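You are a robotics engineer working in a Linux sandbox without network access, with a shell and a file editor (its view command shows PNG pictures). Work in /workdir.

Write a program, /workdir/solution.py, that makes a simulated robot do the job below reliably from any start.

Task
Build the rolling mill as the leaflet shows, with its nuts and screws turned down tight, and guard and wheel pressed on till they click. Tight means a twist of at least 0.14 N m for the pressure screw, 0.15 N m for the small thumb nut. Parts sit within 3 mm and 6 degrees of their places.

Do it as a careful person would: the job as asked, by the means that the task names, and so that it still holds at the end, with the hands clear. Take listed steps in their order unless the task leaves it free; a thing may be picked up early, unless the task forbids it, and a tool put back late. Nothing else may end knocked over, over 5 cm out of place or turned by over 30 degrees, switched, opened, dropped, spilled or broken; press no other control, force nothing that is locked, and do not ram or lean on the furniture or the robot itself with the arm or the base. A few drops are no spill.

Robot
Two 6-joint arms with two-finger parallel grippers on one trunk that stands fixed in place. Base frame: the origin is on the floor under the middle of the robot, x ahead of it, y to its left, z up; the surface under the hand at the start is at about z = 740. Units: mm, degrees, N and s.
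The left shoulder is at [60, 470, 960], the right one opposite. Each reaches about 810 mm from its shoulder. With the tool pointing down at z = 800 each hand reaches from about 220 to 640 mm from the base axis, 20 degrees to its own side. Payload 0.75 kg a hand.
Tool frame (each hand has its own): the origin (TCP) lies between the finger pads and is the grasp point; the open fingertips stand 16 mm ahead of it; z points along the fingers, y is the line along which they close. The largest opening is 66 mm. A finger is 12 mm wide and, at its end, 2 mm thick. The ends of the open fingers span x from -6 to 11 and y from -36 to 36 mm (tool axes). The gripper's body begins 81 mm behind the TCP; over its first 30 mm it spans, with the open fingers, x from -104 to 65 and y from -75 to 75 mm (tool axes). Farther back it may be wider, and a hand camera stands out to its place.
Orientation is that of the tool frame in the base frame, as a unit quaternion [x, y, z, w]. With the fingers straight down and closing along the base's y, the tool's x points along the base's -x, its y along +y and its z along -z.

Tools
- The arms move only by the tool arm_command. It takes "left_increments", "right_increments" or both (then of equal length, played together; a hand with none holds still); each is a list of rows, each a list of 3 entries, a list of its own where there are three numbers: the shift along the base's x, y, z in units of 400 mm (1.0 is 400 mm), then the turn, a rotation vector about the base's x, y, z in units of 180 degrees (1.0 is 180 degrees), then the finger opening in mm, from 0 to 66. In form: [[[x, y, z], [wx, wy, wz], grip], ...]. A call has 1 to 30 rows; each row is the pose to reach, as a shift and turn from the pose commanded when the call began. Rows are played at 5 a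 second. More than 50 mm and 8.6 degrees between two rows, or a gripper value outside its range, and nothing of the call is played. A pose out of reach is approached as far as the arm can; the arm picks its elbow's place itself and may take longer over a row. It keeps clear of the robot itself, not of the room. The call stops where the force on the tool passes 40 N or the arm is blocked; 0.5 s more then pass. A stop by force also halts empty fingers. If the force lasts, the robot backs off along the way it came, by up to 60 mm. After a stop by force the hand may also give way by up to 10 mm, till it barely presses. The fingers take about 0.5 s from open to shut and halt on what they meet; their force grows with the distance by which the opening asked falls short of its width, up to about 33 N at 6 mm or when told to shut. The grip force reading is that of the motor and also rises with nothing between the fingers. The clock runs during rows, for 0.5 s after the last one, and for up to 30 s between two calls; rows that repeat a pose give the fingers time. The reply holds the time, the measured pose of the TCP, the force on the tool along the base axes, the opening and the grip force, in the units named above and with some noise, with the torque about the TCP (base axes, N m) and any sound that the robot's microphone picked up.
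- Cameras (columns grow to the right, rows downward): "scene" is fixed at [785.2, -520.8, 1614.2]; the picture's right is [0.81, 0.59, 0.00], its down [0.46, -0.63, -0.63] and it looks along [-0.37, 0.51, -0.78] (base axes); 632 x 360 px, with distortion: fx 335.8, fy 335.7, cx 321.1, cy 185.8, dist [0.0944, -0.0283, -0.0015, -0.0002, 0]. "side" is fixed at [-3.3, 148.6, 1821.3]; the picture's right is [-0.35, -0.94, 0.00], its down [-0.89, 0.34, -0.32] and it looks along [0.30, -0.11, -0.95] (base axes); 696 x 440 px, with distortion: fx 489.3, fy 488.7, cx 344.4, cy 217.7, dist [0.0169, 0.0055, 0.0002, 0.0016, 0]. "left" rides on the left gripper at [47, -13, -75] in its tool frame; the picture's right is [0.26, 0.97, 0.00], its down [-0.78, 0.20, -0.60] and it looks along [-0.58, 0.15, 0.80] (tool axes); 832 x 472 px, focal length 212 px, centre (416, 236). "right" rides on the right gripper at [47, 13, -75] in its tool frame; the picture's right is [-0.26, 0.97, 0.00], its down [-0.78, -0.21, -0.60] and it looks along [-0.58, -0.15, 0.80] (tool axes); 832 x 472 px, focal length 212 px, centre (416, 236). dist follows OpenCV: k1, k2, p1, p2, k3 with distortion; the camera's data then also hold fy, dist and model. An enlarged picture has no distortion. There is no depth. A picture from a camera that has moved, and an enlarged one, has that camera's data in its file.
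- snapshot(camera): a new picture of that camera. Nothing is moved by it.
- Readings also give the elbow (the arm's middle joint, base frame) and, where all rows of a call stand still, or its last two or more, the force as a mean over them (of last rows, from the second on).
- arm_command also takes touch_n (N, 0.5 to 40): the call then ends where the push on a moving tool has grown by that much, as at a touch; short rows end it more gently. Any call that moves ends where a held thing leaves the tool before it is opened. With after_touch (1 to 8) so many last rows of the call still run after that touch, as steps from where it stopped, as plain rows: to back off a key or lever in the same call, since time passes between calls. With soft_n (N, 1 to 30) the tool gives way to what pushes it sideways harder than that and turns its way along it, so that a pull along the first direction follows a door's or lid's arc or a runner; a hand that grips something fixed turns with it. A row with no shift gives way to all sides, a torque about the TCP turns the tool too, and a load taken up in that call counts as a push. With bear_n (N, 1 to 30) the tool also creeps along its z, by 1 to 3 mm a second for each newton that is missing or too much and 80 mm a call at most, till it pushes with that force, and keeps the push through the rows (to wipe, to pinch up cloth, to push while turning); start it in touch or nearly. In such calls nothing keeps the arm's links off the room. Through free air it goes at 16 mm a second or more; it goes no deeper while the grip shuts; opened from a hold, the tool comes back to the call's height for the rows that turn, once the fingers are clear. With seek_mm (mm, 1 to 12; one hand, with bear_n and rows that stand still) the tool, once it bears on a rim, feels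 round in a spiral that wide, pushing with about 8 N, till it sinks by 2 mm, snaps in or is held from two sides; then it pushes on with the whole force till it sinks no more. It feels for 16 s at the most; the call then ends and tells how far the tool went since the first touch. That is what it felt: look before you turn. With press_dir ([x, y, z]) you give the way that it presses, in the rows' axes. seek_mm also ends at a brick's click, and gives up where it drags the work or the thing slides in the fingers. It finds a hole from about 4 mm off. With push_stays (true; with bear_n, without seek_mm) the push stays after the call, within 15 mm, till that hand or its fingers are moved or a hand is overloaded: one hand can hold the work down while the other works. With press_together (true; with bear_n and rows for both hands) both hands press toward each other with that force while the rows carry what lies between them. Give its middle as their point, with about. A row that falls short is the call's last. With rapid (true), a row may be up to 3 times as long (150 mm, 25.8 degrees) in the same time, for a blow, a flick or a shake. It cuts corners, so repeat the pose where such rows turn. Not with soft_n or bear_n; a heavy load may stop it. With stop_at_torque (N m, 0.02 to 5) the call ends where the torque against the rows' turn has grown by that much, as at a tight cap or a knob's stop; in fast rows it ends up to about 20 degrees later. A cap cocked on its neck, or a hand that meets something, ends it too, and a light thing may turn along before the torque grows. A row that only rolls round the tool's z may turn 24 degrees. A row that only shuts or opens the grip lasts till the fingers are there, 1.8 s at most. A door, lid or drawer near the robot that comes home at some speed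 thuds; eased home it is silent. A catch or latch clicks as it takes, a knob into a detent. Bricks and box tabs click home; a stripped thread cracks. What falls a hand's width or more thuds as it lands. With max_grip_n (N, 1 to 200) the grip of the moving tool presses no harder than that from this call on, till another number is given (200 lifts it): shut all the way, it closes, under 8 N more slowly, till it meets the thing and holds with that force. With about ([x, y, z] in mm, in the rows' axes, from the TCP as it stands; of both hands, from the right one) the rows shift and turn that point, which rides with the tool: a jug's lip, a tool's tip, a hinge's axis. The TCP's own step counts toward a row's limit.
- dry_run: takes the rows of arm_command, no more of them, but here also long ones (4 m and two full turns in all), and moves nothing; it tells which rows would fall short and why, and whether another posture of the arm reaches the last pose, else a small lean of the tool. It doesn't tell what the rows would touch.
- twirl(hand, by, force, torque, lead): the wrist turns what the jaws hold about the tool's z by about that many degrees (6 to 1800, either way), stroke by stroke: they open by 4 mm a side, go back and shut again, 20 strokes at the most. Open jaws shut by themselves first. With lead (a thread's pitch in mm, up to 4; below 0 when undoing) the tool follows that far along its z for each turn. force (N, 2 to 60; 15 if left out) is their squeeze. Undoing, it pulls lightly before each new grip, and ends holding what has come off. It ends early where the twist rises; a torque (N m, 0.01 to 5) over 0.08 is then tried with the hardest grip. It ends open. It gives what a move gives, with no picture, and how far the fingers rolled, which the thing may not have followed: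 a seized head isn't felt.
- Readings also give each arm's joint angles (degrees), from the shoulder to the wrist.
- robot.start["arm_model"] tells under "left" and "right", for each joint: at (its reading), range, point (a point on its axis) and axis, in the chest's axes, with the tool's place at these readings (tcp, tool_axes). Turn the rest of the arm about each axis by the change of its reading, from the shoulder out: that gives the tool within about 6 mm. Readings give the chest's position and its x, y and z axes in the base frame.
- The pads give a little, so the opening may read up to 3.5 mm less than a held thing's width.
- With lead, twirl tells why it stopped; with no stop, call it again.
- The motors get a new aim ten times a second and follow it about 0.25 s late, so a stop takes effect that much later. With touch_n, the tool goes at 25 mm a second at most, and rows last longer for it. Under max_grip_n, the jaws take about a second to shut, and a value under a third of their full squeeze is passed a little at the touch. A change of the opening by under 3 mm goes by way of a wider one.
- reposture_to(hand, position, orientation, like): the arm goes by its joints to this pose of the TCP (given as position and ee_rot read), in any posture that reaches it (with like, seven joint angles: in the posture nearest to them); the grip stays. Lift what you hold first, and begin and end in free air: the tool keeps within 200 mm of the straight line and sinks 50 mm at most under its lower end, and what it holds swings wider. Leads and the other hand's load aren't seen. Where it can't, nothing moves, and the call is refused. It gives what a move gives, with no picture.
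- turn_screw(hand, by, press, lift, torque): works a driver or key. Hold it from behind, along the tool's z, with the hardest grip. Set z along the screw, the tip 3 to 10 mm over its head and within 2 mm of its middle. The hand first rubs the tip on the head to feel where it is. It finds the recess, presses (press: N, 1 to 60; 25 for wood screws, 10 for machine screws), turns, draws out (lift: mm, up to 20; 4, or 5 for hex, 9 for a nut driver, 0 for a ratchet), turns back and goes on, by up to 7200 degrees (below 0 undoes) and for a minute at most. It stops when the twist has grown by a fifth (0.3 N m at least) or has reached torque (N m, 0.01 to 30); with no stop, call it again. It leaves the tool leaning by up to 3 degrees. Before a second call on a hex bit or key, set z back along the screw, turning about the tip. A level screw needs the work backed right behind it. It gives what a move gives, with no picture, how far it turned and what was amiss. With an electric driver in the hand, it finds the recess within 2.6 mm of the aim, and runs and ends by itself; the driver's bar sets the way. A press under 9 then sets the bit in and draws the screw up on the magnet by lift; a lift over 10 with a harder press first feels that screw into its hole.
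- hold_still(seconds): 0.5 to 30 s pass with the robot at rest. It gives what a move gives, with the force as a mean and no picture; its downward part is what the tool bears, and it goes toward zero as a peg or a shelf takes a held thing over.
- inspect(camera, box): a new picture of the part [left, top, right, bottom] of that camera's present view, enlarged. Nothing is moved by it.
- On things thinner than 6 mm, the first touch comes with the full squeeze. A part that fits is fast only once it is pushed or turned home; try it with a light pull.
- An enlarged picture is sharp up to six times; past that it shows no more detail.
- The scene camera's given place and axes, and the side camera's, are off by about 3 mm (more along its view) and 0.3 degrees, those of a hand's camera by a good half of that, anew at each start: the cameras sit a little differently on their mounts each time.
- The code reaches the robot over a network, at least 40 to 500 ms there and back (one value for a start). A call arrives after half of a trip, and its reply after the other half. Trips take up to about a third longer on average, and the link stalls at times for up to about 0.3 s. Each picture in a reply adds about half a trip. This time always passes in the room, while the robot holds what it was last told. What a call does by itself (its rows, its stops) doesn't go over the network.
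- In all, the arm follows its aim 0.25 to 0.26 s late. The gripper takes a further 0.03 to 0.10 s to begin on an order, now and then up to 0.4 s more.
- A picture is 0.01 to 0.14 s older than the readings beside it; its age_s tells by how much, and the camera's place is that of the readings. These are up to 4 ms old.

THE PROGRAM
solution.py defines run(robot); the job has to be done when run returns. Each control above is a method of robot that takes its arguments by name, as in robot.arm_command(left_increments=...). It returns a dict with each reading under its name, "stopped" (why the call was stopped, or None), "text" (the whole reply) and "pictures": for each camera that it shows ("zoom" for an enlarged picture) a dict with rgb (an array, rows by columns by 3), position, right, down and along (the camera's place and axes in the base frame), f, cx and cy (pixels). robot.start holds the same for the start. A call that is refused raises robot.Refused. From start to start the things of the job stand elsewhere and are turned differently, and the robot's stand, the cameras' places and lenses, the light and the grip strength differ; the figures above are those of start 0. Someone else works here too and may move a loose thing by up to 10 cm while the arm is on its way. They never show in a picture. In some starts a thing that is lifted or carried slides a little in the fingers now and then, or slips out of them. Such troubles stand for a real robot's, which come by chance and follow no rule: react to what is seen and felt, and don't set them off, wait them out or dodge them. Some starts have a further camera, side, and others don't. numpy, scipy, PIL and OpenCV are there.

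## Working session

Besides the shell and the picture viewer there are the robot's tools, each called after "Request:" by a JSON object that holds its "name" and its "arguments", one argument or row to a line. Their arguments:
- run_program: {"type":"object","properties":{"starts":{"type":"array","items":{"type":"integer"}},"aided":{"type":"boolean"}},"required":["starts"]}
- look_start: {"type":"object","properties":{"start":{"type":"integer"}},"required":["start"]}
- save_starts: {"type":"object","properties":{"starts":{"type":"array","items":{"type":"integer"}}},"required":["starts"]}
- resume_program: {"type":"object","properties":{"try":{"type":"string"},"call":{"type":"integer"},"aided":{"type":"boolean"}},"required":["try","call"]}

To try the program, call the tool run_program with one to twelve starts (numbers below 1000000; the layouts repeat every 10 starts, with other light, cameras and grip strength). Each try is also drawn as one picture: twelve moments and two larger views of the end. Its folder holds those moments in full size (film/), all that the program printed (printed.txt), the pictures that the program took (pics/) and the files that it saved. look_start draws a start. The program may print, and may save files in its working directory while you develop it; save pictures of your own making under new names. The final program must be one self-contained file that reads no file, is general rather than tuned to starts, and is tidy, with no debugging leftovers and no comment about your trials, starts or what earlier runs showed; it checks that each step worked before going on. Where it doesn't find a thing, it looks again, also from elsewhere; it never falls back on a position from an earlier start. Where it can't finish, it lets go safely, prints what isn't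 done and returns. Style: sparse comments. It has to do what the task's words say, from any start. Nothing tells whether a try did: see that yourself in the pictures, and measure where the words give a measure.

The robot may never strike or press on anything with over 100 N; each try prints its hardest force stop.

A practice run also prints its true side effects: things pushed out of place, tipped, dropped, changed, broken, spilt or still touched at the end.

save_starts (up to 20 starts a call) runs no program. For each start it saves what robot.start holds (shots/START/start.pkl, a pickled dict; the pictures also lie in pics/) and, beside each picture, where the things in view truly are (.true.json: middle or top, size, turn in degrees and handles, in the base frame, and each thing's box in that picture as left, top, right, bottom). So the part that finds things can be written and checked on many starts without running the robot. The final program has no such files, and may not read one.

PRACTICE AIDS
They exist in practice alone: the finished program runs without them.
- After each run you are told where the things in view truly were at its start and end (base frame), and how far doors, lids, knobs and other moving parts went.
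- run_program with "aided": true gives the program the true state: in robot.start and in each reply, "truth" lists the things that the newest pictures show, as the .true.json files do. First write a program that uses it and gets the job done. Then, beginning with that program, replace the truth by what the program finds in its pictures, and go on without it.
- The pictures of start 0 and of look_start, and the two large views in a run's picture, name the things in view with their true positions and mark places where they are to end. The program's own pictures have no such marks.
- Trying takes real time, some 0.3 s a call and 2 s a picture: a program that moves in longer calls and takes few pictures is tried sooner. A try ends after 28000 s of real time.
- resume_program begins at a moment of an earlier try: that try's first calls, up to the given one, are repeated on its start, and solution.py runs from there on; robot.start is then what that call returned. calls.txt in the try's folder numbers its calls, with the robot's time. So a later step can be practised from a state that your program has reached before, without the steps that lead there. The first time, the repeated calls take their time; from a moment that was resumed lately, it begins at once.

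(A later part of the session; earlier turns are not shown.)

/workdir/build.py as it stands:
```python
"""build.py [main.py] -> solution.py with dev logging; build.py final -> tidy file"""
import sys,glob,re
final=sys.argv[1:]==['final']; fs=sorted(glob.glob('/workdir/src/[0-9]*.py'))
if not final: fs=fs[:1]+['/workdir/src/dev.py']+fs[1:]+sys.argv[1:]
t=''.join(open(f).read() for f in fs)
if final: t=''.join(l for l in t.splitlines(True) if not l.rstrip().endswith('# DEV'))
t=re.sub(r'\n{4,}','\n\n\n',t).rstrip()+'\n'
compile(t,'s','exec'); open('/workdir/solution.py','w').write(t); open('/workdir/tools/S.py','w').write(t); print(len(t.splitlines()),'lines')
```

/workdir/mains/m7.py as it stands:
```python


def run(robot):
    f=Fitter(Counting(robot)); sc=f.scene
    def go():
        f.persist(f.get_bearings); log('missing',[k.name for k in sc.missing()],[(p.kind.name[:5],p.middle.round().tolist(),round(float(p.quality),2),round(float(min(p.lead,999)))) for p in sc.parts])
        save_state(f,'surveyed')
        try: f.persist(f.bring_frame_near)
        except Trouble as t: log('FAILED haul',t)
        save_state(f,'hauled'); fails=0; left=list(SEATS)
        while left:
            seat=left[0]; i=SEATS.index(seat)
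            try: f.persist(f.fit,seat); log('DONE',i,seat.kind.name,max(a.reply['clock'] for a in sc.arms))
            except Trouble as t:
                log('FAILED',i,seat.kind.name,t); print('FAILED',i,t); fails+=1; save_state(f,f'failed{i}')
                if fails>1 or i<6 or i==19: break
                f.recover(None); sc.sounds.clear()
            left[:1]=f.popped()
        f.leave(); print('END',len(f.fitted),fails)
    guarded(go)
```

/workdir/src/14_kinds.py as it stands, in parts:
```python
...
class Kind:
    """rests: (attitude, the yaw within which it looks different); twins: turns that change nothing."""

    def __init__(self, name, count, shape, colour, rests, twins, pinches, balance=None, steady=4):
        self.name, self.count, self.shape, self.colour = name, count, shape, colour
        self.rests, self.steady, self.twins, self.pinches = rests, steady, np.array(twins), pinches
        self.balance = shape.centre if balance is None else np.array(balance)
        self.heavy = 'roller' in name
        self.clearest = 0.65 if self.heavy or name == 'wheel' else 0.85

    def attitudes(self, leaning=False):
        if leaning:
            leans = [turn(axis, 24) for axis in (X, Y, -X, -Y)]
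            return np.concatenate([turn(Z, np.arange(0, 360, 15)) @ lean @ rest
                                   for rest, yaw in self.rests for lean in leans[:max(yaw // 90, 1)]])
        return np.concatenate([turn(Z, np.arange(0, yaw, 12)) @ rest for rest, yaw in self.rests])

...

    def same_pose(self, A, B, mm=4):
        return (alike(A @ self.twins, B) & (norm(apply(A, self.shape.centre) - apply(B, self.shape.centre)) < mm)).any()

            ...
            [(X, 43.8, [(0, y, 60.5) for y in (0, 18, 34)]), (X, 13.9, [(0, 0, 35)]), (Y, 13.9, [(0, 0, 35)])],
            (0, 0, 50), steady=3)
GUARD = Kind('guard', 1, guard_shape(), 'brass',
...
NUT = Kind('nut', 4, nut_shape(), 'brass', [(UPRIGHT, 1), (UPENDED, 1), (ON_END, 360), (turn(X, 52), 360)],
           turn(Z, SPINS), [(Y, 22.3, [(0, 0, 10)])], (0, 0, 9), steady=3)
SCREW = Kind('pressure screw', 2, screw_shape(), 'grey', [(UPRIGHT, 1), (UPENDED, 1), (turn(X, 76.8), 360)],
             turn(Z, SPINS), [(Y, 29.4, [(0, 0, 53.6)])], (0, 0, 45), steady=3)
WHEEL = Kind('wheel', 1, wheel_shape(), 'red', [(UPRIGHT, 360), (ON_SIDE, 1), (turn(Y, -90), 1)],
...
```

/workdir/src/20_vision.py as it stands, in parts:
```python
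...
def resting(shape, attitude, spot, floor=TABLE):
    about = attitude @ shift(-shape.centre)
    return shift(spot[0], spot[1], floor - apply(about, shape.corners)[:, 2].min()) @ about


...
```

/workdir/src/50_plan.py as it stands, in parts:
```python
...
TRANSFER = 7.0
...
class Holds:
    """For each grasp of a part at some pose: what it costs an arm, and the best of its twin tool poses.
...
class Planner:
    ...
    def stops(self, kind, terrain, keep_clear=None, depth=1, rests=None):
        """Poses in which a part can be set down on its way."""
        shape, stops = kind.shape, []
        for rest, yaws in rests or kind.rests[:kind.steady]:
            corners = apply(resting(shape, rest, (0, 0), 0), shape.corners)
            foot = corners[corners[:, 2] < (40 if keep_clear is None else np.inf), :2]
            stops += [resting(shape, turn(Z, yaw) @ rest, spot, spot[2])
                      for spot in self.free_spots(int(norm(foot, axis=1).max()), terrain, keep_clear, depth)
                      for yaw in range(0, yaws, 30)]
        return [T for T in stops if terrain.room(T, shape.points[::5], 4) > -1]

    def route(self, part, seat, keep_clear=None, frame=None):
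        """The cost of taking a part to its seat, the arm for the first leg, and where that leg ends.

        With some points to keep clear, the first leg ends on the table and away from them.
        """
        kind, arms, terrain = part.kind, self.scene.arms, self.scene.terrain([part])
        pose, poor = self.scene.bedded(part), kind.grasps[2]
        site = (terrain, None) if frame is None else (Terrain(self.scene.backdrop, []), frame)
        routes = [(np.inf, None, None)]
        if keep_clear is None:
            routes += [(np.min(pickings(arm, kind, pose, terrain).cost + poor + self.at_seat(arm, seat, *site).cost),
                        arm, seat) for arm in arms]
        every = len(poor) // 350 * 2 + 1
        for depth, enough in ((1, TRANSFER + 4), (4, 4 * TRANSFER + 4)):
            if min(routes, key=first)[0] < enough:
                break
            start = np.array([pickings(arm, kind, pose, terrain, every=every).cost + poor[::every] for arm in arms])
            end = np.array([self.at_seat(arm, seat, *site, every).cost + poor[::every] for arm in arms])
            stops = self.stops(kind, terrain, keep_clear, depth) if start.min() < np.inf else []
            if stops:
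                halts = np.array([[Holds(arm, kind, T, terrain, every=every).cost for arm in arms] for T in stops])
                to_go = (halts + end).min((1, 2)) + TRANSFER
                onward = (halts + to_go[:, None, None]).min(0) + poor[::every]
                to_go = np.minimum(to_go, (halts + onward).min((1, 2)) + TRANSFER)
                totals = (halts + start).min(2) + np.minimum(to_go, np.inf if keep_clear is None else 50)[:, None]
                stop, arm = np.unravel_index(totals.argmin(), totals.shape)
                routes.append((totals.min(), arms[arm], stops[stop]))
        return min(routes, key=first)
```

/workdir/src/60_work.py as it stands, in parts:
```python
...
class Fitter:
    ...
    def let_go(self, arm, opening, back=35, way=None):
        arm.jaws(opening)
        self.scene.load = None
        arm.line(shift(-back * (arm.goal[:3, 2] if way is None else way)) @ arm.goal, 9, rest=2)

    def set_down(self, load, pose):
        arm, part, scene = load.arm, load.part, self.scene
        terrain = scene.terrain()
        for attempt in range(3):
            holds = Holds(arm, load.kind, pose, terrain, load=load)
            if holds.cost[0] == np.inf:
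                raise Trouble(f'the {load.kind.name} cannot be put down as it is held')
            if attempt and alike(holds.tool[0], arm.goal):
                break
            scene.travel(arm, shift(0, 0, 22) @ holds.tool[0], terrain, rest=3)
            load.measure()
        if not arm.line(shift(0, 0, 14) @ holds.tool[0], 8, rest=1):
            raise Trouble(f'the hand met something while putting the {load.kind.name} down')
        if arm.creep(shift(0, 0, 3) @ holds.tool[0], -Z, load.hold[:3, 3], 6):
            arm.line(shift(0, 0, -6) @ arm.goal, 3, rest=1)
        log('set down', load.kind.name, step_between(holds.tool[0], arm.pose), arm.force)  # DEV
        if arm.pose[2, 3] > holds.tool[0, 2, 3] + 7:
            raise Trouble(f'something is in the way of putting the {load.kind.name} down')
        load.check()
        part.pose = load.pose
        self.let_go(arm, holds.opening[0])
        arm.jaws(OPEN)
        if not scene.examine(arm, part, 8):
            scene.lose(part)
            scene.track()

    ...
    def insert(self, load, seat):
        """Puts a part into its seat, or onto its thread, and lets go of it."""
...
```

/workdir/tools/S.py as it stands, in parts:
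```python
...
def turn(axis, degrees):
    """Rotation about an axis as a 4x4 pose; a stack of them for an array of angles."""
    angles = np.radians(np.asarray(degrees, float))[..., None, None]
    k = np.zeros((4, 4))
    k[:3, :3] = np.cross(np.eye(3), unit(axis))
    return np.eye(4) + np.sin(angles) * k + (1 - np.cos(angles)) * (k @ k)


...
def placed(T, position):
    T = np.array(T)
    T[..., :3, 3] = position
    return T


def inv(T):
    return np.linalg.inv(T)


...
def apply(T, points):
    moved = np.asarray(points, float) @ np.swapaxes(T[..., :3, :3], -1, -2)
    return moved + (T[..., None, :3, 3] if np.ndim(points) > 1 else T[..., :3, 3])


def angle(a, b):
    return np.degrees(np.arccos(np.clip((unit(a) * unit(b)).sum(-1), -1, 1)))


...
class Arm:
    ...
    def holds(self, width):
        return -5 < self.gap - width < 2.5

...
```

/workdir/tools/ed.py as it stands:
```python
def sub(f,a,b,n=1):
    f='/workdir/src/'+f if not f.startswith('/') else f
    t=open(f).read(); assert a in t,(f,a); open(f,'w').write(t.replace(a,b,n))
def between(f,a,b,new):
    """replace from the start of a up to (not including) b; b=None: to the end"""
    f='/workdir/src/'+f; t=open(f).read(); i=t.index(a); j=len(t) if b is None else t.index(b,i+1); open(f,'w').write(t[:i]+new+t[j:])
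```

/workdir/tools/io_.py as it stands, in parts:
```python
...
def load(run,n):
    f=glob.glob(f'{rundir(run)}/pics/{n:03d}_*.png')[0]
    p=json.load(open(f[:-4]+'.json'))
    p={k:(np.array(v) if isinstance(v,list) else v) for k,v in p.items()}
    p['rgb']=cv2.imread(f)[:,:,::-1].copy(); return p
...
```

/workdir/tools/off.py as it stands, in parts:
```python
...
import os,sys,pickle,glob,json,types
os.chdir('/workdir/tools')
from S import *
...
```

```bash
cd /workdir && cat src/40_scene.py src/42_survey.py
```

```text
# ---------------------------------------------------------------- the scene

FRAME_SPOTS = (480, 30), (400, 30), (580, 30), (480, 180), (480, -120)


class Scene:
    """Where things are, and how the arms truly stand."""

    def __init__(self, robot):
        self.robot, self.sounds = robot, []
        self.arms = [Arm(robot, name, self.sounds) for name in ('left', 'right')]
        self.frames, self.sightings = [], []
        self.parts, self.boards, self.overviews = [], [], []
        self.traces, self.decoys = [], []
        far = (CELLS[..., 0] > 660) & (abs(CELLS[..., 1] - 75) < 325)
        self.backdrop = (TABLE + np.where(far, 260, 145 * (CELLS[..., 0] > 200))).astype('f4')
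        self.inland, self.busy, self.load, self.unsure = None, None, None, False

    @property
    def frame(self):
        return self.frames[-1]

    def things(self, but=(), boards=True):
        """The shapes and poses of all that is known, but for what is in a hand."""
        but = [*but, self.load and self.load.part]
        things = [(FRAME, self.frame)] if self.frames and FRAME not in but else []
        return things + self.boards * boards + [
            (part.kind.shape, part.pose if part.seat is None else self.frame @ part.seat)
            for part in self.parts if part not in but]

    def mounted(self, frame, but=None):
        """The shapes and poses of the fitted parts, were the frame to stand so."""
        return [(part.kind.shape, frame @ part.seat) for part in self.parts if part.seat is not None and part is not but]

    def terrain(self, but=()):
        """The fitted guard gets a wider berth: a brush undoes its catch."""
        berth = [(GUARD.shape, self.frame @ shift(1.5, 0, 4) @ part.seat) for part in self.parts
                 if part.kind is GUARD and part.seat is not None and part not in but]
        return Terrain(self.backdrop, self.things(but) + berth)

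    def travel(self, arm, T, terrain=None, opening=None, rest=1):
        """Rises, crosses at the lowest height that is clear, and comes down to T."""
        terrain, load = terrain or self.terrain(), self.load
        if self.busy is not arm:
            self.park(self.busy)
            self.busy = arm
        points, clearance = hand_points(max(arm.gap, opening or 0)), 16
        if load and load.arm is arm:
            points, clearance = np.r_[points, apply(load.hold, load.shape.corners)], 20 + 14 * load.kind.heavy
        arm.bound_for, end = T, arm.joints(T)
        least = TABLE + (75 + 20 * len(arm.mishaps)) * (norm(T[:2, 3] - arm.goal[:2, 3]) > 120)
        for z in np.arange(min(arm.goal[2, 3], T[2, 3]), TABLE + 360, 12):
            up, down = arm.straight(arm.want, arm.raised(arm.goal, z), 25), arm.straight(end, arm.raised(T, z), 25)
            across = arm.fk(np.linspace(up[-1], down[-1], 30) + arm.errors[:6])
            if terrain.room(across, points, 14).min() > clearance and apply(across, points)[..., 2].min() > least:
                break
        path = [up, arm.sweep(up[-1], down[-1]), down[-2::-1], [end]]
        arm.grip, arm.trim = arm.grip if opening is None else opening, np.zeros(6)
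        if not arm.play(np.concatenate(path), rest):
            raise Trouble(f'the {arm.name} arm met something on its way')
        if rest > 2:
            arm.settle()

    def park(self, arm):
        if arm:
            self.busy = arm
            self.travel(arm, shift(250, -500 * arm.sign, TABLE + 250) @ DOWN, rest=0)
            self.busy = None

    def look(self, arm, point, distance, wrist=None, unlike=()):
        """Brings the point into view: with the least motion, the wrist as given, or unlike some earlier rays."""
        terrain, poses = self.terrain(), arm.viewpoints(point, distance)
        joints = arm.joints(poses)
        cost = arm.strain(poses) + norm(joints - arm.want, axis=1) / 30
        if wrist is not None:
            cost += norm(joints[:, (3, 5)] - wrist, axis=1) / 8
        for ray in unlike:
            cost += np.maximum(35 - angle(point - apply(poses, arm.given_mount[:3, 3]), ray), 0) / 3
        for k in np.argsort(cost)[:300]:
            if cost[k] < np.inf and terrain.room(poses[k], hand_points(OPEN), 14) > 20:
                self.travel(arm, poses[k], terrain, OPEN, rest=3)
                return True
        return False

    def note(self, view, fit):
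        """Adds a sighting of the frame and fits the arms' errors and the frame's place to all."""
        to_camera = np.kron(np.eye(2), view.pose[:3, :3].T)
        spread = np.linalg.inv(to_camera @ fit.weight @ to_camera.T + 1e-4 * np.eye(6))
        weight = np.linalg.cholesky(np.linalg.inv(spread + np.diag([0.05] * 3 + [0.2] * 3) ** 2)).T
        self.sightings.append((self.arms.index(view.arm), len(self.frames) - 1, view.joints,
                               inv(view.pose) @ fit.pose, weight))
        self.adjust()
        log('note', view.arm.name, fit.score, fit.seen, 'miss', self.miss, 'err', view.arm.errors, 'frame', self.frame[:2, 3], heading(self.frame))  # DEV

    def adjust(self):
        which, stand, joints, seen, weights = map(np.array, zip(*self.sightings))
        likely = np.tile([1.5, 0.4, 0.6, 3, 1.5, 2.5] + [0.2] * 3 + [1.5] * 3, 2)

        def frames(x):
            return shift(np.c_[x[24::3], x[25::3], np.full(len(self.frames), TABLE)]) @ turn(Z, x[26::3])

        def misses(x):
            cameras = np.zeros((len(which), 4, 4))
            for k, arm in enumerate(self.arms):
                cameras[which == k] = arm.true_poses(joints[which == k], x[12 * k:12 * k + 12])[1]
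            steps = step_between(inv(cameras) @ frames(x)[stand], seen, FRAME.centre)
            weighed = (weights @ steps[..., None])[..., 0]
            weighed /= np.sqrt(1 + (weighed ** 2).mean(1, keepdims=True) / 4) ** 0.75
            return np.r_[weighed.ravel(), x[:24] / likely, (x - start)[24:] / 1000]

        start = np.concatenate([arm.errors for arm in self.arms]
                               + [(T[0, 3], T[1, 3], heading(T)) for T in self.frames])
        x = least_squares(misses, start, max_nfev=12).x
        self.arms[0].errors, self.arms[1].errors, self.frames = x[:12], x[12:24], list(frames(x))
        self.miss = misses(x)[:6 * len(which)].reshape(-1, 6).std(1).round(1)[-12:]  # DEV

    def find_frame(self, arm, spots, moved=True):
        """Looks for the frame round each spot in turn, knowing nothing of how it stands."""
        for spot in spots:
            if not self.look(arm, np.r_[spot, TABLE + 50], 380):
                continue
            view = arm.snapshot()
            for blob in blobs(blue(view), 900)[:2]:
                middle = view.ground(np.argwhere(blob).mean(0)[::-1], TABLE + 35)
                if not 250 < middle[0] < 750 or abs(middle[1]) > 350 or not self.look(arm, middle, 370):
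                    continue
                view = arm.zoom(arm.pixels(middle + grid(100, 100, (-35, 100), 300)))
                mask = blue(view)
                starts = [fit.pose @ half for blob in blobs(mask, 3000)[:1] for fit in
                          search(FRAME, view, mask, blob, turn(Z, np.arange(0, 360, 5))) for half in HALF_TURNS]
                fits = [Fit(FRAME, T, [view], 8, self.mounted(T)) for T in starts + self.frames[-1:]]
                log('find', [round(float(f.score), 2) for f in fits])  # DEV
                best = max(fits, key=lambda fit: fit.score, default=None)
                if best and best.score > 0.4:
                    if moved:
                        self.frames.append(best.pose)
                    self.note(view, best)
                    self.unsure = False
                    return
                break
        raise Trouble('the frame was not found')

    def refind_frame(self, arm):
        """Measures the frame after it has been moved, from where the hand is if it can."""
        view = arm.snapshot()
        fit = Fit(FRAME, self.frame, [view], 10, self.things(but=[FRAME], boards=False), ON_TABLE)
        log('  refind', fit.score, fit.seen, step_between(self.frame, fit.pose), fit.pose[:2, 3], heading(fit.pose))  # DEV
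        if fit.score < 0.6:
            return self.find_frame(arm, [self.frame[:2, 3], *FRAME_SPOTS])
        self.note(view, fit)
        self.unsure = False

    def calibrate(self, arm):
        for distance, wrist in ((300, (-40, 80)), (220, (35, 130)), (280, (40, -20)),
                                (200, (-30, -90)), (330, (0, -130))):
            if self.look(arm, apply(self.frame, (0, 0, 55)), distance, wrist):
                view = arm.close_up(FRAME, self.frame, 10)
                fit = Fit(FRAME, self.frame, [view], 8)
                if fit.score > 0.35:
                    self.note(view, fit)

    def spot(self, view, within=520):
        """Identifies whatever has a part's colour in a whole view and is not yet accounted for."""
        ground = view.ground(np.dstack(np.mgrid[:472, :832][::-1]), TABLE + 10)
        near = (ground[..., 0] > 200) & (norm(ground - view.pose[:3, 3], axis=2) < within)
        if self.inland is not None:
            near &= sample(self.inland, ground) > 0
        masks = colours(view)
        for colour in ('red', 'grey', 'dark', 'brass', 'copper'):
            kinds = [SCREW, YOKE] if colour == 'dark' else [k for k in KINDS if k.colour == colour]
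            tried = np.zeros(near.shape, bool)
            for _ in range(12):
                open_to = near & ~tried & view.uncovered(self.sure_things(), 3)
                blob = next((b for b in blobs(masks[colour] & open_to, 12) if part_sized(view, b, masks)), None)
                if blob is None:
                    break
                pixels, place = np.argwhere(blob)[:, ::-1], ground[blob].mean(0)
                tried |= blob
                if not self.missing() and any(norm(place - at) < 25 for shade, at in self.decoys if shade == colour):
                    continue
                slack = 14 * view.scale(place)
                zoom = view.arm.zoom(np.r_[pixels - slack, pixels + slack])
                part = self.identify(zoom, colour, carried_over(grown(blob, 1), view, zoom), kinds)
                log('  spot', colour, place, part and (part.kind.name, part.quality, part.middle))  # DEV
                if part:
                    tried = tried & ~blob | (view.silhouette(part.thing) > 0)
                    self.enter(part)
                else:
                    self.decoys.append((colour, place))

    def sure_things(self):
        return self.things(but=[part for part in self.parts if part.quality < 0.58], boards=False)

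    def identify(self, view, colour, region, kinds):
        others, mask = self.sure_things(), colours(view)[colour]
        blob = (mask > 0) & region & view.uncovered(others)
        found = recognise(view, mask, blob, kinds, others) if blob.sum() > 50 else None
        if found is None:
            return None
        kind, fit, quality = found
        if view.silhouette((kind.shape, fit.pose))[blob].mean() < 0.1:
            return None
        if kind in (LONG, SHORT):
            kind = roller_kind(view.arm.close_up(LONG.shape, fit.pose), fit.pose)
        if kind is None or quality < 0.5 and kind not in self.missing():
            return None
        fit, lead = righted(kind, fit, view, others)
        return Part(kind, fit.pose, quality, view, lead)

    def enter(self, part):
        """Adds a sighting to the parts, as a new one or as a second view of a known one."""
        rivals = [other for other in self.parts if other.seat is None and other.same_as(part)]
        if not rivals:
            part.ground()
        best = max(rivals + [part], key=lambda p: p.quality + p.examined)
        for other in rivals + [part]:
            if other is not best and other.kind is best.kind and not best.examined:
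                best.correct(other.middle - best.middle, other.spread)
                best.lead += other.belief(best.pose)
        if best.lead < 0:
            best.pose, best.lead = best.pose @ LOOKALIKES[best.kind][0], -best.lead
        self.parts = [other for other in self.parts if other not in rivals] + [best]

    def missing(self, least=0.47):
        """The kinds of which some parts are not found."""
        return [kind for kind in KINDS if sum(p.kind is kind and p.quality > least for p in self.parts) < kind.count]

    def weed(self):
        """Keeps the likeliest parts of each kind."""
        self.parts = [part for kind in KINDS for part in
                      sorted((p for p in self.parts if p.kind is kind), key=lambda p: -p.quality)[:kind.count]]

    def lose(self, part):
        log('lost', part.kind.name, part.middle)  # DEV
        self.parts.remove(part)
        self.traces.append((part.kind, part.middle))

    def overview(self, arm, x, y, pitch, yaw=0):
        T = shift(x, -y * arm.sign, TABLE + 255) @ turn(Z, yaw * arm.sign) @ turn(Y, -pitch) @ DOWN
        if arm.strain(T) == np.inf:
            return
        self.travel(arm, T, opening=OPEN, rest=2)
        view = arm.snapshot()
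        if arm.table_hue is None:
            arm.table_hue = table_hue(view)
        self.overviews.append(view)
        self.spot(view)

    def survey(self):
        for arm in self.arms[::-1]:
            for x, pitch in ((400, 0), (255, 0), (490, 14), (500, 32)):
                self.overview(arm, x, 270, pitch)
        self.chart()
        self.seek()
        self.chart()

    def seek(self, kinds=KINDS):
        """Looks from more and more places until the parts of those kinds are accounted for."""
        places = [(400, 270, 0), (255, 270, 0), (470, 270, 14), (480, 270, 32), (330, 90, 5, 40),
                  (440, 110, 25, 40), (270, 470, 0), (440, 470, 8), (540, 450, 25), (250, 90, 0, 40),
                  (380, 300, 10, 60), (380, 300, 10, -60)]
        for place, arm in itertools.product(places[4:] + places[:4], self.arms):
            if not set(kinds) & set(self.missing()):
                return
            self.overview(arm, *place)

    def track(self):
        """Looks round the places where parts have gone astray."""
        while self.traces:
            self.rummage(*self.traces.pop())

    def rummage(self, kind, place):
        """Looks at a place from several sides; a part that no one view shows is sought in all of them together."""
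        point, views = np.r_[place[:2], TABLE + 15], []
        arms = sorted(self.arms, key=lambda arm: norm(point - arm.shoulder) - 150 * (arm is self.busy))
        for arm, distance in zip(np.repeat(arms, (3, 2)), (260, 230, 300, 260, 230)):
            if kind not in self.missing(0.57):
                return
            if self.look(arm, point, distance, unlike=[point - view.pose[:3, 3] for view in views]):
                views.append(arm.snapshot())
                self.update(views[-1], 480)
        if kind not in self.missing(0.57) or len(views) < 2:
            return
        others = self.sure_things()
        for view in views:
            fit = Fit(FRAME, self.frame, [view], 6, others[1:], ON_TABLE)
            if fit.score > 0.5:
                view.pose, view.tool = self.frame @ inv(fit.pose) @ np.array([view.pose, view.tool])
        quality, fit = hunt(kind, views, others, np.r_[place[:2], TABLE])
        log('rummage', kind.name, quality, np.array(fit.info), (inv(self.frame) @ fit.pose)[:3])  # DEV
        [show(view, [(kind.shape, fit.pose)], others) for view in views]  # DEV
        if quality > 0.5:
            part = Part(kind, fit.pose, max(quality, 0.6), views[0])
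            self.parts = [p for p in self.parts if p.quality > 0.57 or not p.same_as(part)] + [part]

    def chart(self):
        """Works out the boards' places, the table's extent, and what else stands on it."""
        self.weed()
        masks = [colours(view) for view in self.overviews]
        wood = charted(self.overviews, [m['wood'] for m in masks], TABLE + 8) > 0.3
        outlines = [cv2.minAreaRect(CELLS[blob].astype('f4')) for blob in blobs(grown(grown(wood, -2), 2), 1200)[:3]]
        poses = [shift(*centre, TABLE) @ turn(Z, slant + k * 90) for centre, _, slant in outlines for k in range(4)]
        self.boards = []
        for shape, kind, holder in zip(BOARDS, (LONG, WHEEL), ((35, 5, 33), (90, -92, 56))):
            for part in [part for part in self.parts if part.kind is kind][:bool(poses)]:
                T = min(poses, key=lambda T: norm(apply(T, holder) - part.middle))
                views = sorted(self.overviews, key=lambda v: -v.edges(shape, T)[3] * v.scale(T[:3, 3]))
                fit = Fit(shape, T, views[:1], 14, self.things(boards=False), prior=ON_TABLE)
                log('board', fit.score, fit.seen, step_between(T, fit.pose), fit.pose[:3, 3], heading(fit.pose))  # DEV
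                self.boards.append((shape, levelled(fit.pose)))
        bare = [grown(grown(m['table'], -1), 1) | ~view.uncovered(self.things(), 3)
                for view, m in zip(self.overviews, masks)]
        clear = blobs(grown(grown(charted(self.overviews, bare, TABLE) > 0.45, -2), 2), 1)[0]
        top = np.zeros(clear.shape, 'u1')
        footprint(top, CELLS[clear], 1, CELL)
        self.inland = CELL * cv2.distanceTransform(grown(top, 1), cv2.DIST_L2, 5)
        unknown = grown(grown((top.cumsum(0) > 3) & ~clear, -7), 7)
        rise = np.zeros(unknown.shape, 'f4')
        for k in range(1, len(rise)):
            rise[k] = unknown[k] * np.clip(rise[k - 1] + 1.8 * CELL, 15, 260)
        self.backdrop = TABLE + rise

    def floor(self, points):
        """The height of the table, or of a board, under each point."""
        heights = np.full(points.shape[:-1], TABLE)
        for shape, T in self.boards:
            heights[(abs((points[..., :2] - T[:2, 3]) @ T[:2, :2]) < shape.solids[0].max(0)[:2]).all(-1)] += 8.6
        return heights

    def bedded(self, part):
        """A part's pose without the few mm by which it seems to float or to sink into its floor."""
        corners = apply(part.pose, part.kind.shape.corners)
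        gap = (corners[:, 2] - self.floor(corners)).min()
        return shift(0, 0, -gap if abs(gap) < 6 else 0) @ part.pose

    def examine(self, arm, part, reach=12, least=0.33):
        """Measures a loose part anew from where the hand is; False if it is not there."""
        kind, others = part.kind, self.things(but=[part], boards=False)
        view = arm.close_up(kind.shape, part.pose, reach)
        fit = Fit(kind.shape, part.pose, [view], reach / 2, others)
        mask, outline = colours(view)[kind.colour], view.silhouette(part.thing)
        amid = part.middle[2] > TABLE + 55 or (outline & view.silhouette(others[0])).sum() > 0.6 * outline.sum()
        if amid and FRAME.distance(apply(inv(self.frame), part.middle)) < 30:
            quality = presence(kind, fit, [view], others)
        else:
            blob = (grown(outline, reach * view.scale(part.middle) / 3) & mask & view.uncovered(others)) > 0
            if blob.sum() < 50:
                return False
            lowest = apply(part.pose, kind.shape.corners)[:, 2].min()
            fits = search(kind.shape, view, mask, blob, [placed(part.pose, 0)], others, 1, lowest) + [fit]
            quality, fit = max(((likeness(kind, fit, view, mask, others), fit) for fit in fits), key=first)
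            again = recognise(view, mask, blob, [kind], others) if quality < 0.58 else None
            if again and again[2] > 1.1 * quality:
                _, fit, quality = again
        log('  examine', kind.name, quality, np.array(getattr(fit, 'info', 0)), step_between(part.pose, fit.pose, kind.shape.centre))  # DEV
        if quality < least:
            show(view, [(kind.shape, fit.pose)], others)  # DEV
            return False
        fit, part.lead = righted(kind, fit, view, others, part.belief(fit.pose))
        part.pose, part.spread = fit.pose, Part(kind, fit.pose, quality, view).spread
        part.quality, part.examined = max(quality, 0.6), True
        show(view, [part.thing], others)  # DEV
        return True

    def make_sure(self, arm, part):
        """Looks at a part from other sides while it is in doubt which way round it lies."""
        unlike = [part.middle - arm.camera[:3, 3]]
        while part.kind in LOOKALIKES and part.lead < 10 + part.kind.shape.radius / 3 and len(unlike) < 3:
            if not self.look(arm, part.middle, 130 + part.kind.shape.radius, unlike=unlike):
                break
            unlike.append(part.middle - arm.camera[:3, 3])
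            self.examine(arm, part, least=0.45)
        return len(unlike) == 1

    def update(self, view, within, target=None):
        """Takes in what has gone from the nearer part of a whole view, and what has come into it."""
        for part in [p for p in self.parts if p.seat is None and norm(p.middle - view.pose[:3, 3]) < within]:
            corners = apply(part.pose, part.kind.shape.corners)
            if part is not target and view.sees(corners, self.things(but=[part], boards=False)).mean() > 0.9:
                body = view.silhouette(part.thing)
                if view.shade(part.kind.colour)[grown(body, 7 * view.scale(part.middle)) > 0].sum() < 0.12 * body.sum():
                    self.lose(part)
        self.spot(view, within)

    def review(self, arm, target):
        """Measures anew what stands close to a part that is about to be grasped."""
        for part in [p for p in self.parts if p is not target and p.seat is None]:
            corners = apply(part.pose, part.kind.shape.corners)
            close = target.kind.shape.distance(apply(inv(target.pose), corners)).min() < 30
            if close and arm.sees(corners).mean() > 0.7:
                self.examine(arm, part, least=0.5)
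        self.update(arm.snapshot(), 260, target)

    def sight_frame(self, arm, focus, reach=6):
        """The frame's pose as this hand's camera has it, with most weight on the given points of it."""
        others = self.things(but=[FRAME], boards=False)
        if self.load:
            others.append((self.load.shape, self.load.pose))
        views = [arm.snapshot(), arm.zoom(arm.pixels(apply(self.frame, focus)))]
        fit = Fit(FRAME, self.frame, views[:1], reach, others, ON_TABLE)
        fit = Fit(FRAME, fit.pose, views, 1.5, others, ON_TABLE)
        log('  frame', fit.score, fit.seen, step_between(self.frame, fit.pose, np.mean(focus, 0)))  # DEV
        [show(view, [(FRAME, fit.pose)], others) for view in views]  # DEV
        self.unsure = fit.score < 0.55
        if fit.score < 0.35:
            raise Trouble('the frame is not where it was')
        if fit.score > 0.65 and norm(step_between(self.frame, fit.pose)[2:5]) > 4:
            self.frames.append(levelled(fit.pose))
        return fit.pose


def levelled(T):
    return shift(*T[:2, 3], TABLE) @ turn(Z, heading(T))


def table_hue(view):
    ground = view.ground(np.dstack(np.mgrid[:472, :832][::-1]), TABLE)
    shades = hues(view, 1)[view.uncovered(margin=4) & (abs(ground[..., :2] - (480, 0)) < (140, 560)).all(2)]
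    return np.median(shades[(shades[:, 0] < 0.03) & (shades[:, 1] > -0.12)], 0)


def blue(view):
    red, green, blue = np.moveaxis(np.log(cv2.GaussianBlur(view.rgb, (0, 0), 1.0) + 6.0), -1, 0)
    return ((blue - red > 0.3) & (blue - green > 0.12)).astype('f4')
```

```bash
cd /workdir && cat > /tmp/e.py <<'EOF'
import sys; sys.path.insert(0,'/workdir/tools')
from ed import *
sub('14_kinds.py','''    """rests: (attitude, the yaw within which it looks different); twins: turns that change nothing."""

    def __init__(self, name, count, shape, colour, rests, twins, pinches, balance=None, steady=4):
        self.name, self.count, self.shape, self.colour = name, count, shape, colour
''','''    """rests: (attitude, the yaw within which it looks different); twins: turns that change nothing.

    tips: a tilt about x at which it can be let go on the table, and the tilt that it then settles at.
    """

    def __init__(self, name, count, shape, colour, rests, twins, pinches, balance=None, steady=4, tips=()):
        self.name, self.count, self.shape, self.colour, self.tips = name, count, shape, colour, tips
''')
sub('14_kinds.py',"(0, 0, 50), steady=3)","(0, 0, 50), steady=3, tips=(95, 59.1))")
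sub('14_kinds.py',"[(Y, 22.3, [(0, 0, 10)])], (0, 0, 9), steady=3)","[(Y, 22.3, [(0, 0, 10), (0, 0, 6.5)])], (0, 0, 9), steady=3, tips=(105, 90))")
sub('14_kinds.py',"[(Y, 29.4, [(0, 0, 53.6)])], (0, 0, 45), steady=3)","[(Y, 29.4, [(0, 0, 53.6), (0, 0, 49)])], (0, 0, 45), steady=3, tips=(110, 76.8))")
sub('14_kinds.py','''    def same_pose(self''','''    def settled(self, T):
        """The pose that a part ends in when it is let go at T."""
        if not self.tips or abs(angle(T[:3, 2], Z) - self.tips[0]) > 3:
            return T
        attitude = placed(T @ turn(X, self.tips[1] - self.tips[0]), 0)
        return resting(self.shape, attitude, apply(T, self.shape.centre), apply(T, self.shape.corners)[:, 2].min())

    def same_pose(self''')
between('50_plan.py','''            stops = self.stops(kind, terrain, keep_clear, depth) if start''','''                totals = ''','''            rests = kind.rests[:kind.steady] + [(turn(X, tilt), 360) for tilt in kind.tips[:depth > 1]]
            stops = self.stops(kind, terrain, keep_clear, depth, rests) if start.min() < np.inf else []
            if stops:
                halts, starts = np.zeros((2, len(stops), *start.shape))
                for k, (T, landed) in enumerate(zip(stops, map(kind.settled, stops))):
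                    halts[k] = [Holds(arm, kind, T, terrain, every=every).cost for arm in arms]
                    starts[k] = halts[k] if landed is T else [Holds(arm, kind, landed, terrain, every=every).cost + 3
                                                              for arm in arms]
                onward = end
                for _ in range(3):
                    to_go = (starts + onward).min((1, 2)) + TRANSFER
                    onward = np.minimum(end, (halts + to_go[:, None, None]).min(0) + poor[::every])
''')
sub('60_work.py',"        part.pose = load.pose\n        self.let_go(arm, holds.opening[0])","        part.pose = load.pose @ inv(pose) @ load.kind.settled(pose)\n        self.let_go(arm, holds.opening[0])")
EOF
python3 /tmp/e.py; sed -n '/def route/,$p' src/50_plan.py; grep -n "def resting" -A10 src/20_vision.py; cat tools/ed.py
```

```text
    def route(self, part, seat, keep_clear=None, frame=None):
        """The cost of taking a part to its seat, the arm for the first leg, and where that leg ends.

        With some points to keep clear, the first leg ends on the table and away from them.
        """
        kind, arms, terrain = part.kind, self.scene.arms, self.scene.terrain([part])
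        pose, poor = self.scene.bedded(part), kind.grasps[2]
        site = (terrain, None) if frame is None else (Terrain(self.scene.backdrop, []), frame)
        routes = [(np.inf, None, None)]
        if keep_clear is None:
            routes += [(np.min(pickings(arm, kind, pose, terrain).cost + poor + self.at_seat(arm, seat, *site).cost),
                        arm, seat) for arm in arms]
        every = len(poor) // 350 * 2 + 1
        for depth, enough in ((1, TRANSFER + 4), (4, 4 * TRANSFER + 4)):
            if min(routes, key=first)[0] < enough:
                break
            start = np.array([pickings(arm, kind, pose, terrain, every=every).cost + poor[::every] for arm in arms])
            end = np.array([self.at_seat(arm, seat, *site, every).cost + poor[::every] for arm in arms])
            rests = kind.rests[:kind.steady] + [(turn(X, tilt), 360) for tilt in kind.tips[:depth > 1]]
            stops = self.stops(kind, terrain, keep_clear, depth, rests) if start.min() < np.inf else []
            if stops:
                halts, starts = np.zeros((2, len(stops), *start.shape))
                for k, (T, landed) in enumerate(zip(stops, map(kind.settled, stops))):
                    halts[k] = [Holds(arm, kind, T, terrain, every=every).cost for arm in arms]
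                    starts[k] = halts[k] if landed is T else [Holds(arm, kind, landed, terrain, every=every).cost + 3
                                                              for arm in arms]
                onward = end
                for _ in range(3):
                    to_go = (starts + onward).min((1, 2)) + TRANSFER
                    onward = np.minimum(end, (halts + to_go[:, None, None]).min(0) + poor[::every])
                totals = (halts + start).min(2) + np.minimum(to_go, np.inf if keep_clear is None else 50)[:, None]
                stop, arm = np.unravel_index(totals.argmin(), totals.shape)
                routes.append((totals.min(), arms[arm], stops[stop]))
        return min(routes, key=first)
204:def resting(shape, attitude, spot, floor=TABLE):
205-    about = attitude @ shift(-shape.centre)
206-    return shift(spot[0], spot[1], floor - apply(about, shape.corners)[:, 2].min()) @ about
207-
208-
209-def slant_maps(image):
210-    """For eight edge slants, how much each pixel lies on such an edge."""
211-    gx, gy = cv2.Sobel(image, -1, 1, 0) / 4, cv2.Sobel(image, -1, 0, 1) / 4
212-    maps = []
213-    for a in np.arange(8) * np.pi / 8:
214-        across = norm(gx * np.cos(a) + gy * np.sin(a), axis=2)
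def sub(f,a,b,n=1):
    f='/workdir/src/'+f if not f.startswith('/') else f
    t=open(f).read(); assert a in t,(f,a); open(f,'w').write(t.replace(a,b,n))
def between(f,a,b,new):
    """replace from the start of a up to (not including) b; b=None: to the end"""
    f='/workdir/src/'+f; t=open(f).read(); i=t.index(a); j=len(t) if b is None else t.index(b,i+1); open(f,'w').write(t[:i]+new+t[j:])
```

```bash
cd /workdir && cat > /tmp/e.py <<'EOF'
import sys; sys.path.insert(0,'/workdir/tools')
from ed import *
sub('60_work.py',"part.pose = load.pose @ inv(pose) @ load.kind.settled(pose)","part.pose = load.kind.settled(pose) @ inv(pose) @ load.pose")
EOF
python3 /tmp/e.py; python3 build.py mains/m7.py && python3 tools/lint.py; cd tools; (timeout 550 python3 t37.py NUT,UPENDED SCREW,UPENDED > /tmp/a.txt 2>&1 &  timeout 550 python3 t37.py FEED,UPENDED "FEED,turn(Y,74.9)" > /tmp/b.txt 2>&1; wait); cat /tmp/a.txt /tmp/b.txt
```

```text
2717 lines
attribute? holds items 2663
042_start59 NUT,UPENDED [546.  18.] 24.6r(4s)90 4.3r(1s)seat
042_start59 NUT,UPENDED [594.  66.] inf(1s)
042_start59 NUT,UPENDED [ 498. -498.] 17.2r(3s)90 3.3l(0s)seat
042_start59 NUT,UPENDED [642.  18.] inf(1s)
042_start59 NUT,UPENDED [474. 366.] 19.0l(3s)90 5.5l(0s)seat
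042_start59 SCREW,UPENDED [546.  18.] 20.1r(22s)110 3.8r(0s)seat
042_start59 SCREW,UPENDED [594.  66.] 23.0l(21s)110 2.3l(0s)seat
042_start59 SCREW,UPENDED [ 498. -390.] 26.5r(2s)180 18.0l(3s)77 3.2l(0s)seat
042_start59 SCREW,UPENDED [ 438. -354.] 26.5r(2s)180 18.0l(2s)77 3.2l(0s)seat
042_start59 SCREW,UPENDED [474. 366.] 27.2l(2s)180 18.0l(2s)77 3.2l(0s)seat
041_start55 NUT,UPENDED [342. 198.] 18.0l(3s)90 4.8l(1s)seat
041_start55 NUT,UPENDED [486.  90.] 19.7l(3s)90 4.8l(1s)seat
041_start55 NUT,UPENDED [ 498. -498.] 19.1r(2s)90 3.6r(1s)seat
041_start55 NUT,UPENDED [558. -30.] 30.4r(3s)180 19.0r(2s)90 3.6r(1s)seat
041_start55 NUT,UPENDED [486. 462.] 18.3l(2s)90 3.6l(1s)seat
041_start55 SCREW,UPENDED [342. 198.] 15.1l(25s)110 2.7l(1s)seat
041_start55 SCREW,UPENDED [486.  90.] 15.0l(25s)110 2.8l(1s)seat
041_start55 SCREW,UPENDED [ 498. -498.] 15.6r(25s)110 3.5l(0s)seat
041_start55 SCREW,UPENDED [546. -78.] 15.3r(25s)110 3.4r(1s)seat
041_start55 SCREW,UPENDED [486. 462.] 15.1l(24s)110 2.7l(1s)seat
042_start59 FEED,UPENDED [546.  18.] 25.6r(10s)95 1.4r(0s)seat
042_start59 FEED,UPENDED [594.  66.] 18.4l(9s)95 2.7l(0s)seat
042_start59 FEED,UPENDED [ 498. -498.] 14.3r(9s)95 1.4r(0s)seat
042_start59 FEED,UPENDED [642.  18.] inf(0s)
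042_start59 FEED,UPENDED [630. 198.] 16.2l(9s)95 2.7l(0s)seat
042_start59 FEED,turn(Y,74.9) [546.  18.] inf(9s)
042_start59 FEED,turn(Y,74.9) [594.  66.] inf(0s)
042_start59 FEED,turn(Y,74.9) [ 498. -498.] 28.7r(10s)180 14.5r(9s)95 1.4r(0s)seat
042_start59 FEED,turn(Y,74.9) [642.  18.] inf(0s)
042_start59 FEED,turn(Y,74.9) [630. 198.] inf(9s)
041_start55 FEED,UPENDED [498.  18.] 17.2l(11s)95 3.7l(0s)seat
041_start55 FEED,UPENDED [498.  66.] 21.1l(11s)95 2.0l(0s)seat
041_start55 FEED,UPENDED [ 498. -498.] 18.9r(11s)95 4.1r(0s)seat
041_start55 FEED,UPENDED [546. -30.] 18.1l(11s)95 3.7l(0s)seat
041_start55 FEED,UPENDED [486. 462.] 18.5l(11s)95 1.7l(0s)seat
041_start55 FEED,turn(Y,74.9) [498.  18.] inf(0s)
041_start55 FEED,turn(Y,74.9) [498.  66.] inf(11s)
041_start55 FEED,turn(Y,74.9) [ 498. -498.] 34.0r(11s)180 18.5r(11s)95 4.1r(0s)seat
041_start55 FEED,turn(Y,74.9) [546. -30.] inf(0s)
041_start55 FEED,turn(Y,74.9) [486. 462.] 31.3l(11s)180 19.9l(2s)59 5.2l(0s)seat
```

```bash
cd /workdir && cat > /tmp/e.py <<'EOF'
import sys; sys.path.insert(0,'/workdir/tools')
from ed import *
sub('50_plan.py',"for depth, enough in ((1, TRANSFER + 4), (4, 4 * TRANSFER + 4)):","for depth, enough in ((1, TRANSFER + 4), (4, 4 * TRANSFER + 4), (5, np.inf)):")
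sub('50_plan.py',"rests = kind.rests[:kind.steady] + [","rests = kind.rests[:kind.steady and kind.steady + depth // 5] + [")
sub('50_plan.py',"for rest, yaws in rests or kind.rests[:kind.steady]:","for rest, yaws in kind.rests[:kind.steady] if rests is None else rests:")
EOF
python3 /tmp/e.py; python3 build.py mains/m7.py && python3 tools/lint.py; cd tools; (timeout 550 python3 mock.py 038_start44/hauled "[0,2,8,10,11,12,13,17,19]" > /tmp/a.txt 2>&1 &  timeout 300 python3 t37.py "FEED,turn(Y,74.9)" > /tmp/b.txt 2>&1; wait); tail -n 12 /tmp/a.txt | cut -c1-200; cat /tmp/b.txt
```

```text
2717 lines
attribute? holds items 2663
route guard 1.6 left seat 107.6
done 10 213
route yoke 0.8 right seat 168.4
done 11 244
route yoke 3.2 right seat 244.3
done 12 271
route nut 1.5 right seat 270.5
done 13 295
route pressure screw 1.1 right seat 294.7
done 17 320
route wheel 2.9 right seat 319.8
done 19 352
042_start59 FEED,turn(Y,74.9) [546.  18.] 63.6r(21s)75 27.2r(9s)180 14.5r(9s)95 1.4r(0s)seat
042_start59 FEED,turn(Y,74.9) [594.  66.] inf(0s)
042_start59 FEED,turn(Y,74.9) [ 498. -498.] 28.7r(9s)180 14.5r(9s)95 1.4r(0s)seat
042_start59 FEED,turn(Y,74.9) [642.  18.] inf(0s)
042_start59 FEED,turn(Y,74.9) [630. 198.] 41.7l(20s)75 32.7l(9s)180 18.2l(9s)95 2.7l(0s)seat
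041_start55 FEED,turn(Y,74.9) [498.  18.] inf(0s)
041_start55 FEED,turn(Y,74.9) [498.  66.] 39.3l(26s)75 28.3l(12s)180 19.9l(2s)59 5.2l(0s)seat
041_start55 FEED,turn(Y,74.9) [ 498. -498.] 34.0r(11s)180 18.5r(12s)95 4.1r(0s)seat
041_start55 FEED,turn(Y,74.9) [546. -30.] inf(0s)
041_start55 FEED,turn(Y,74.9) [486. 462.] 31.3l(11s)180 19.9l(2s)59 5.2l(0s)seat
```

```bash
cd /workdir && cp -r src old/src_043
```

```text
(no output)
```

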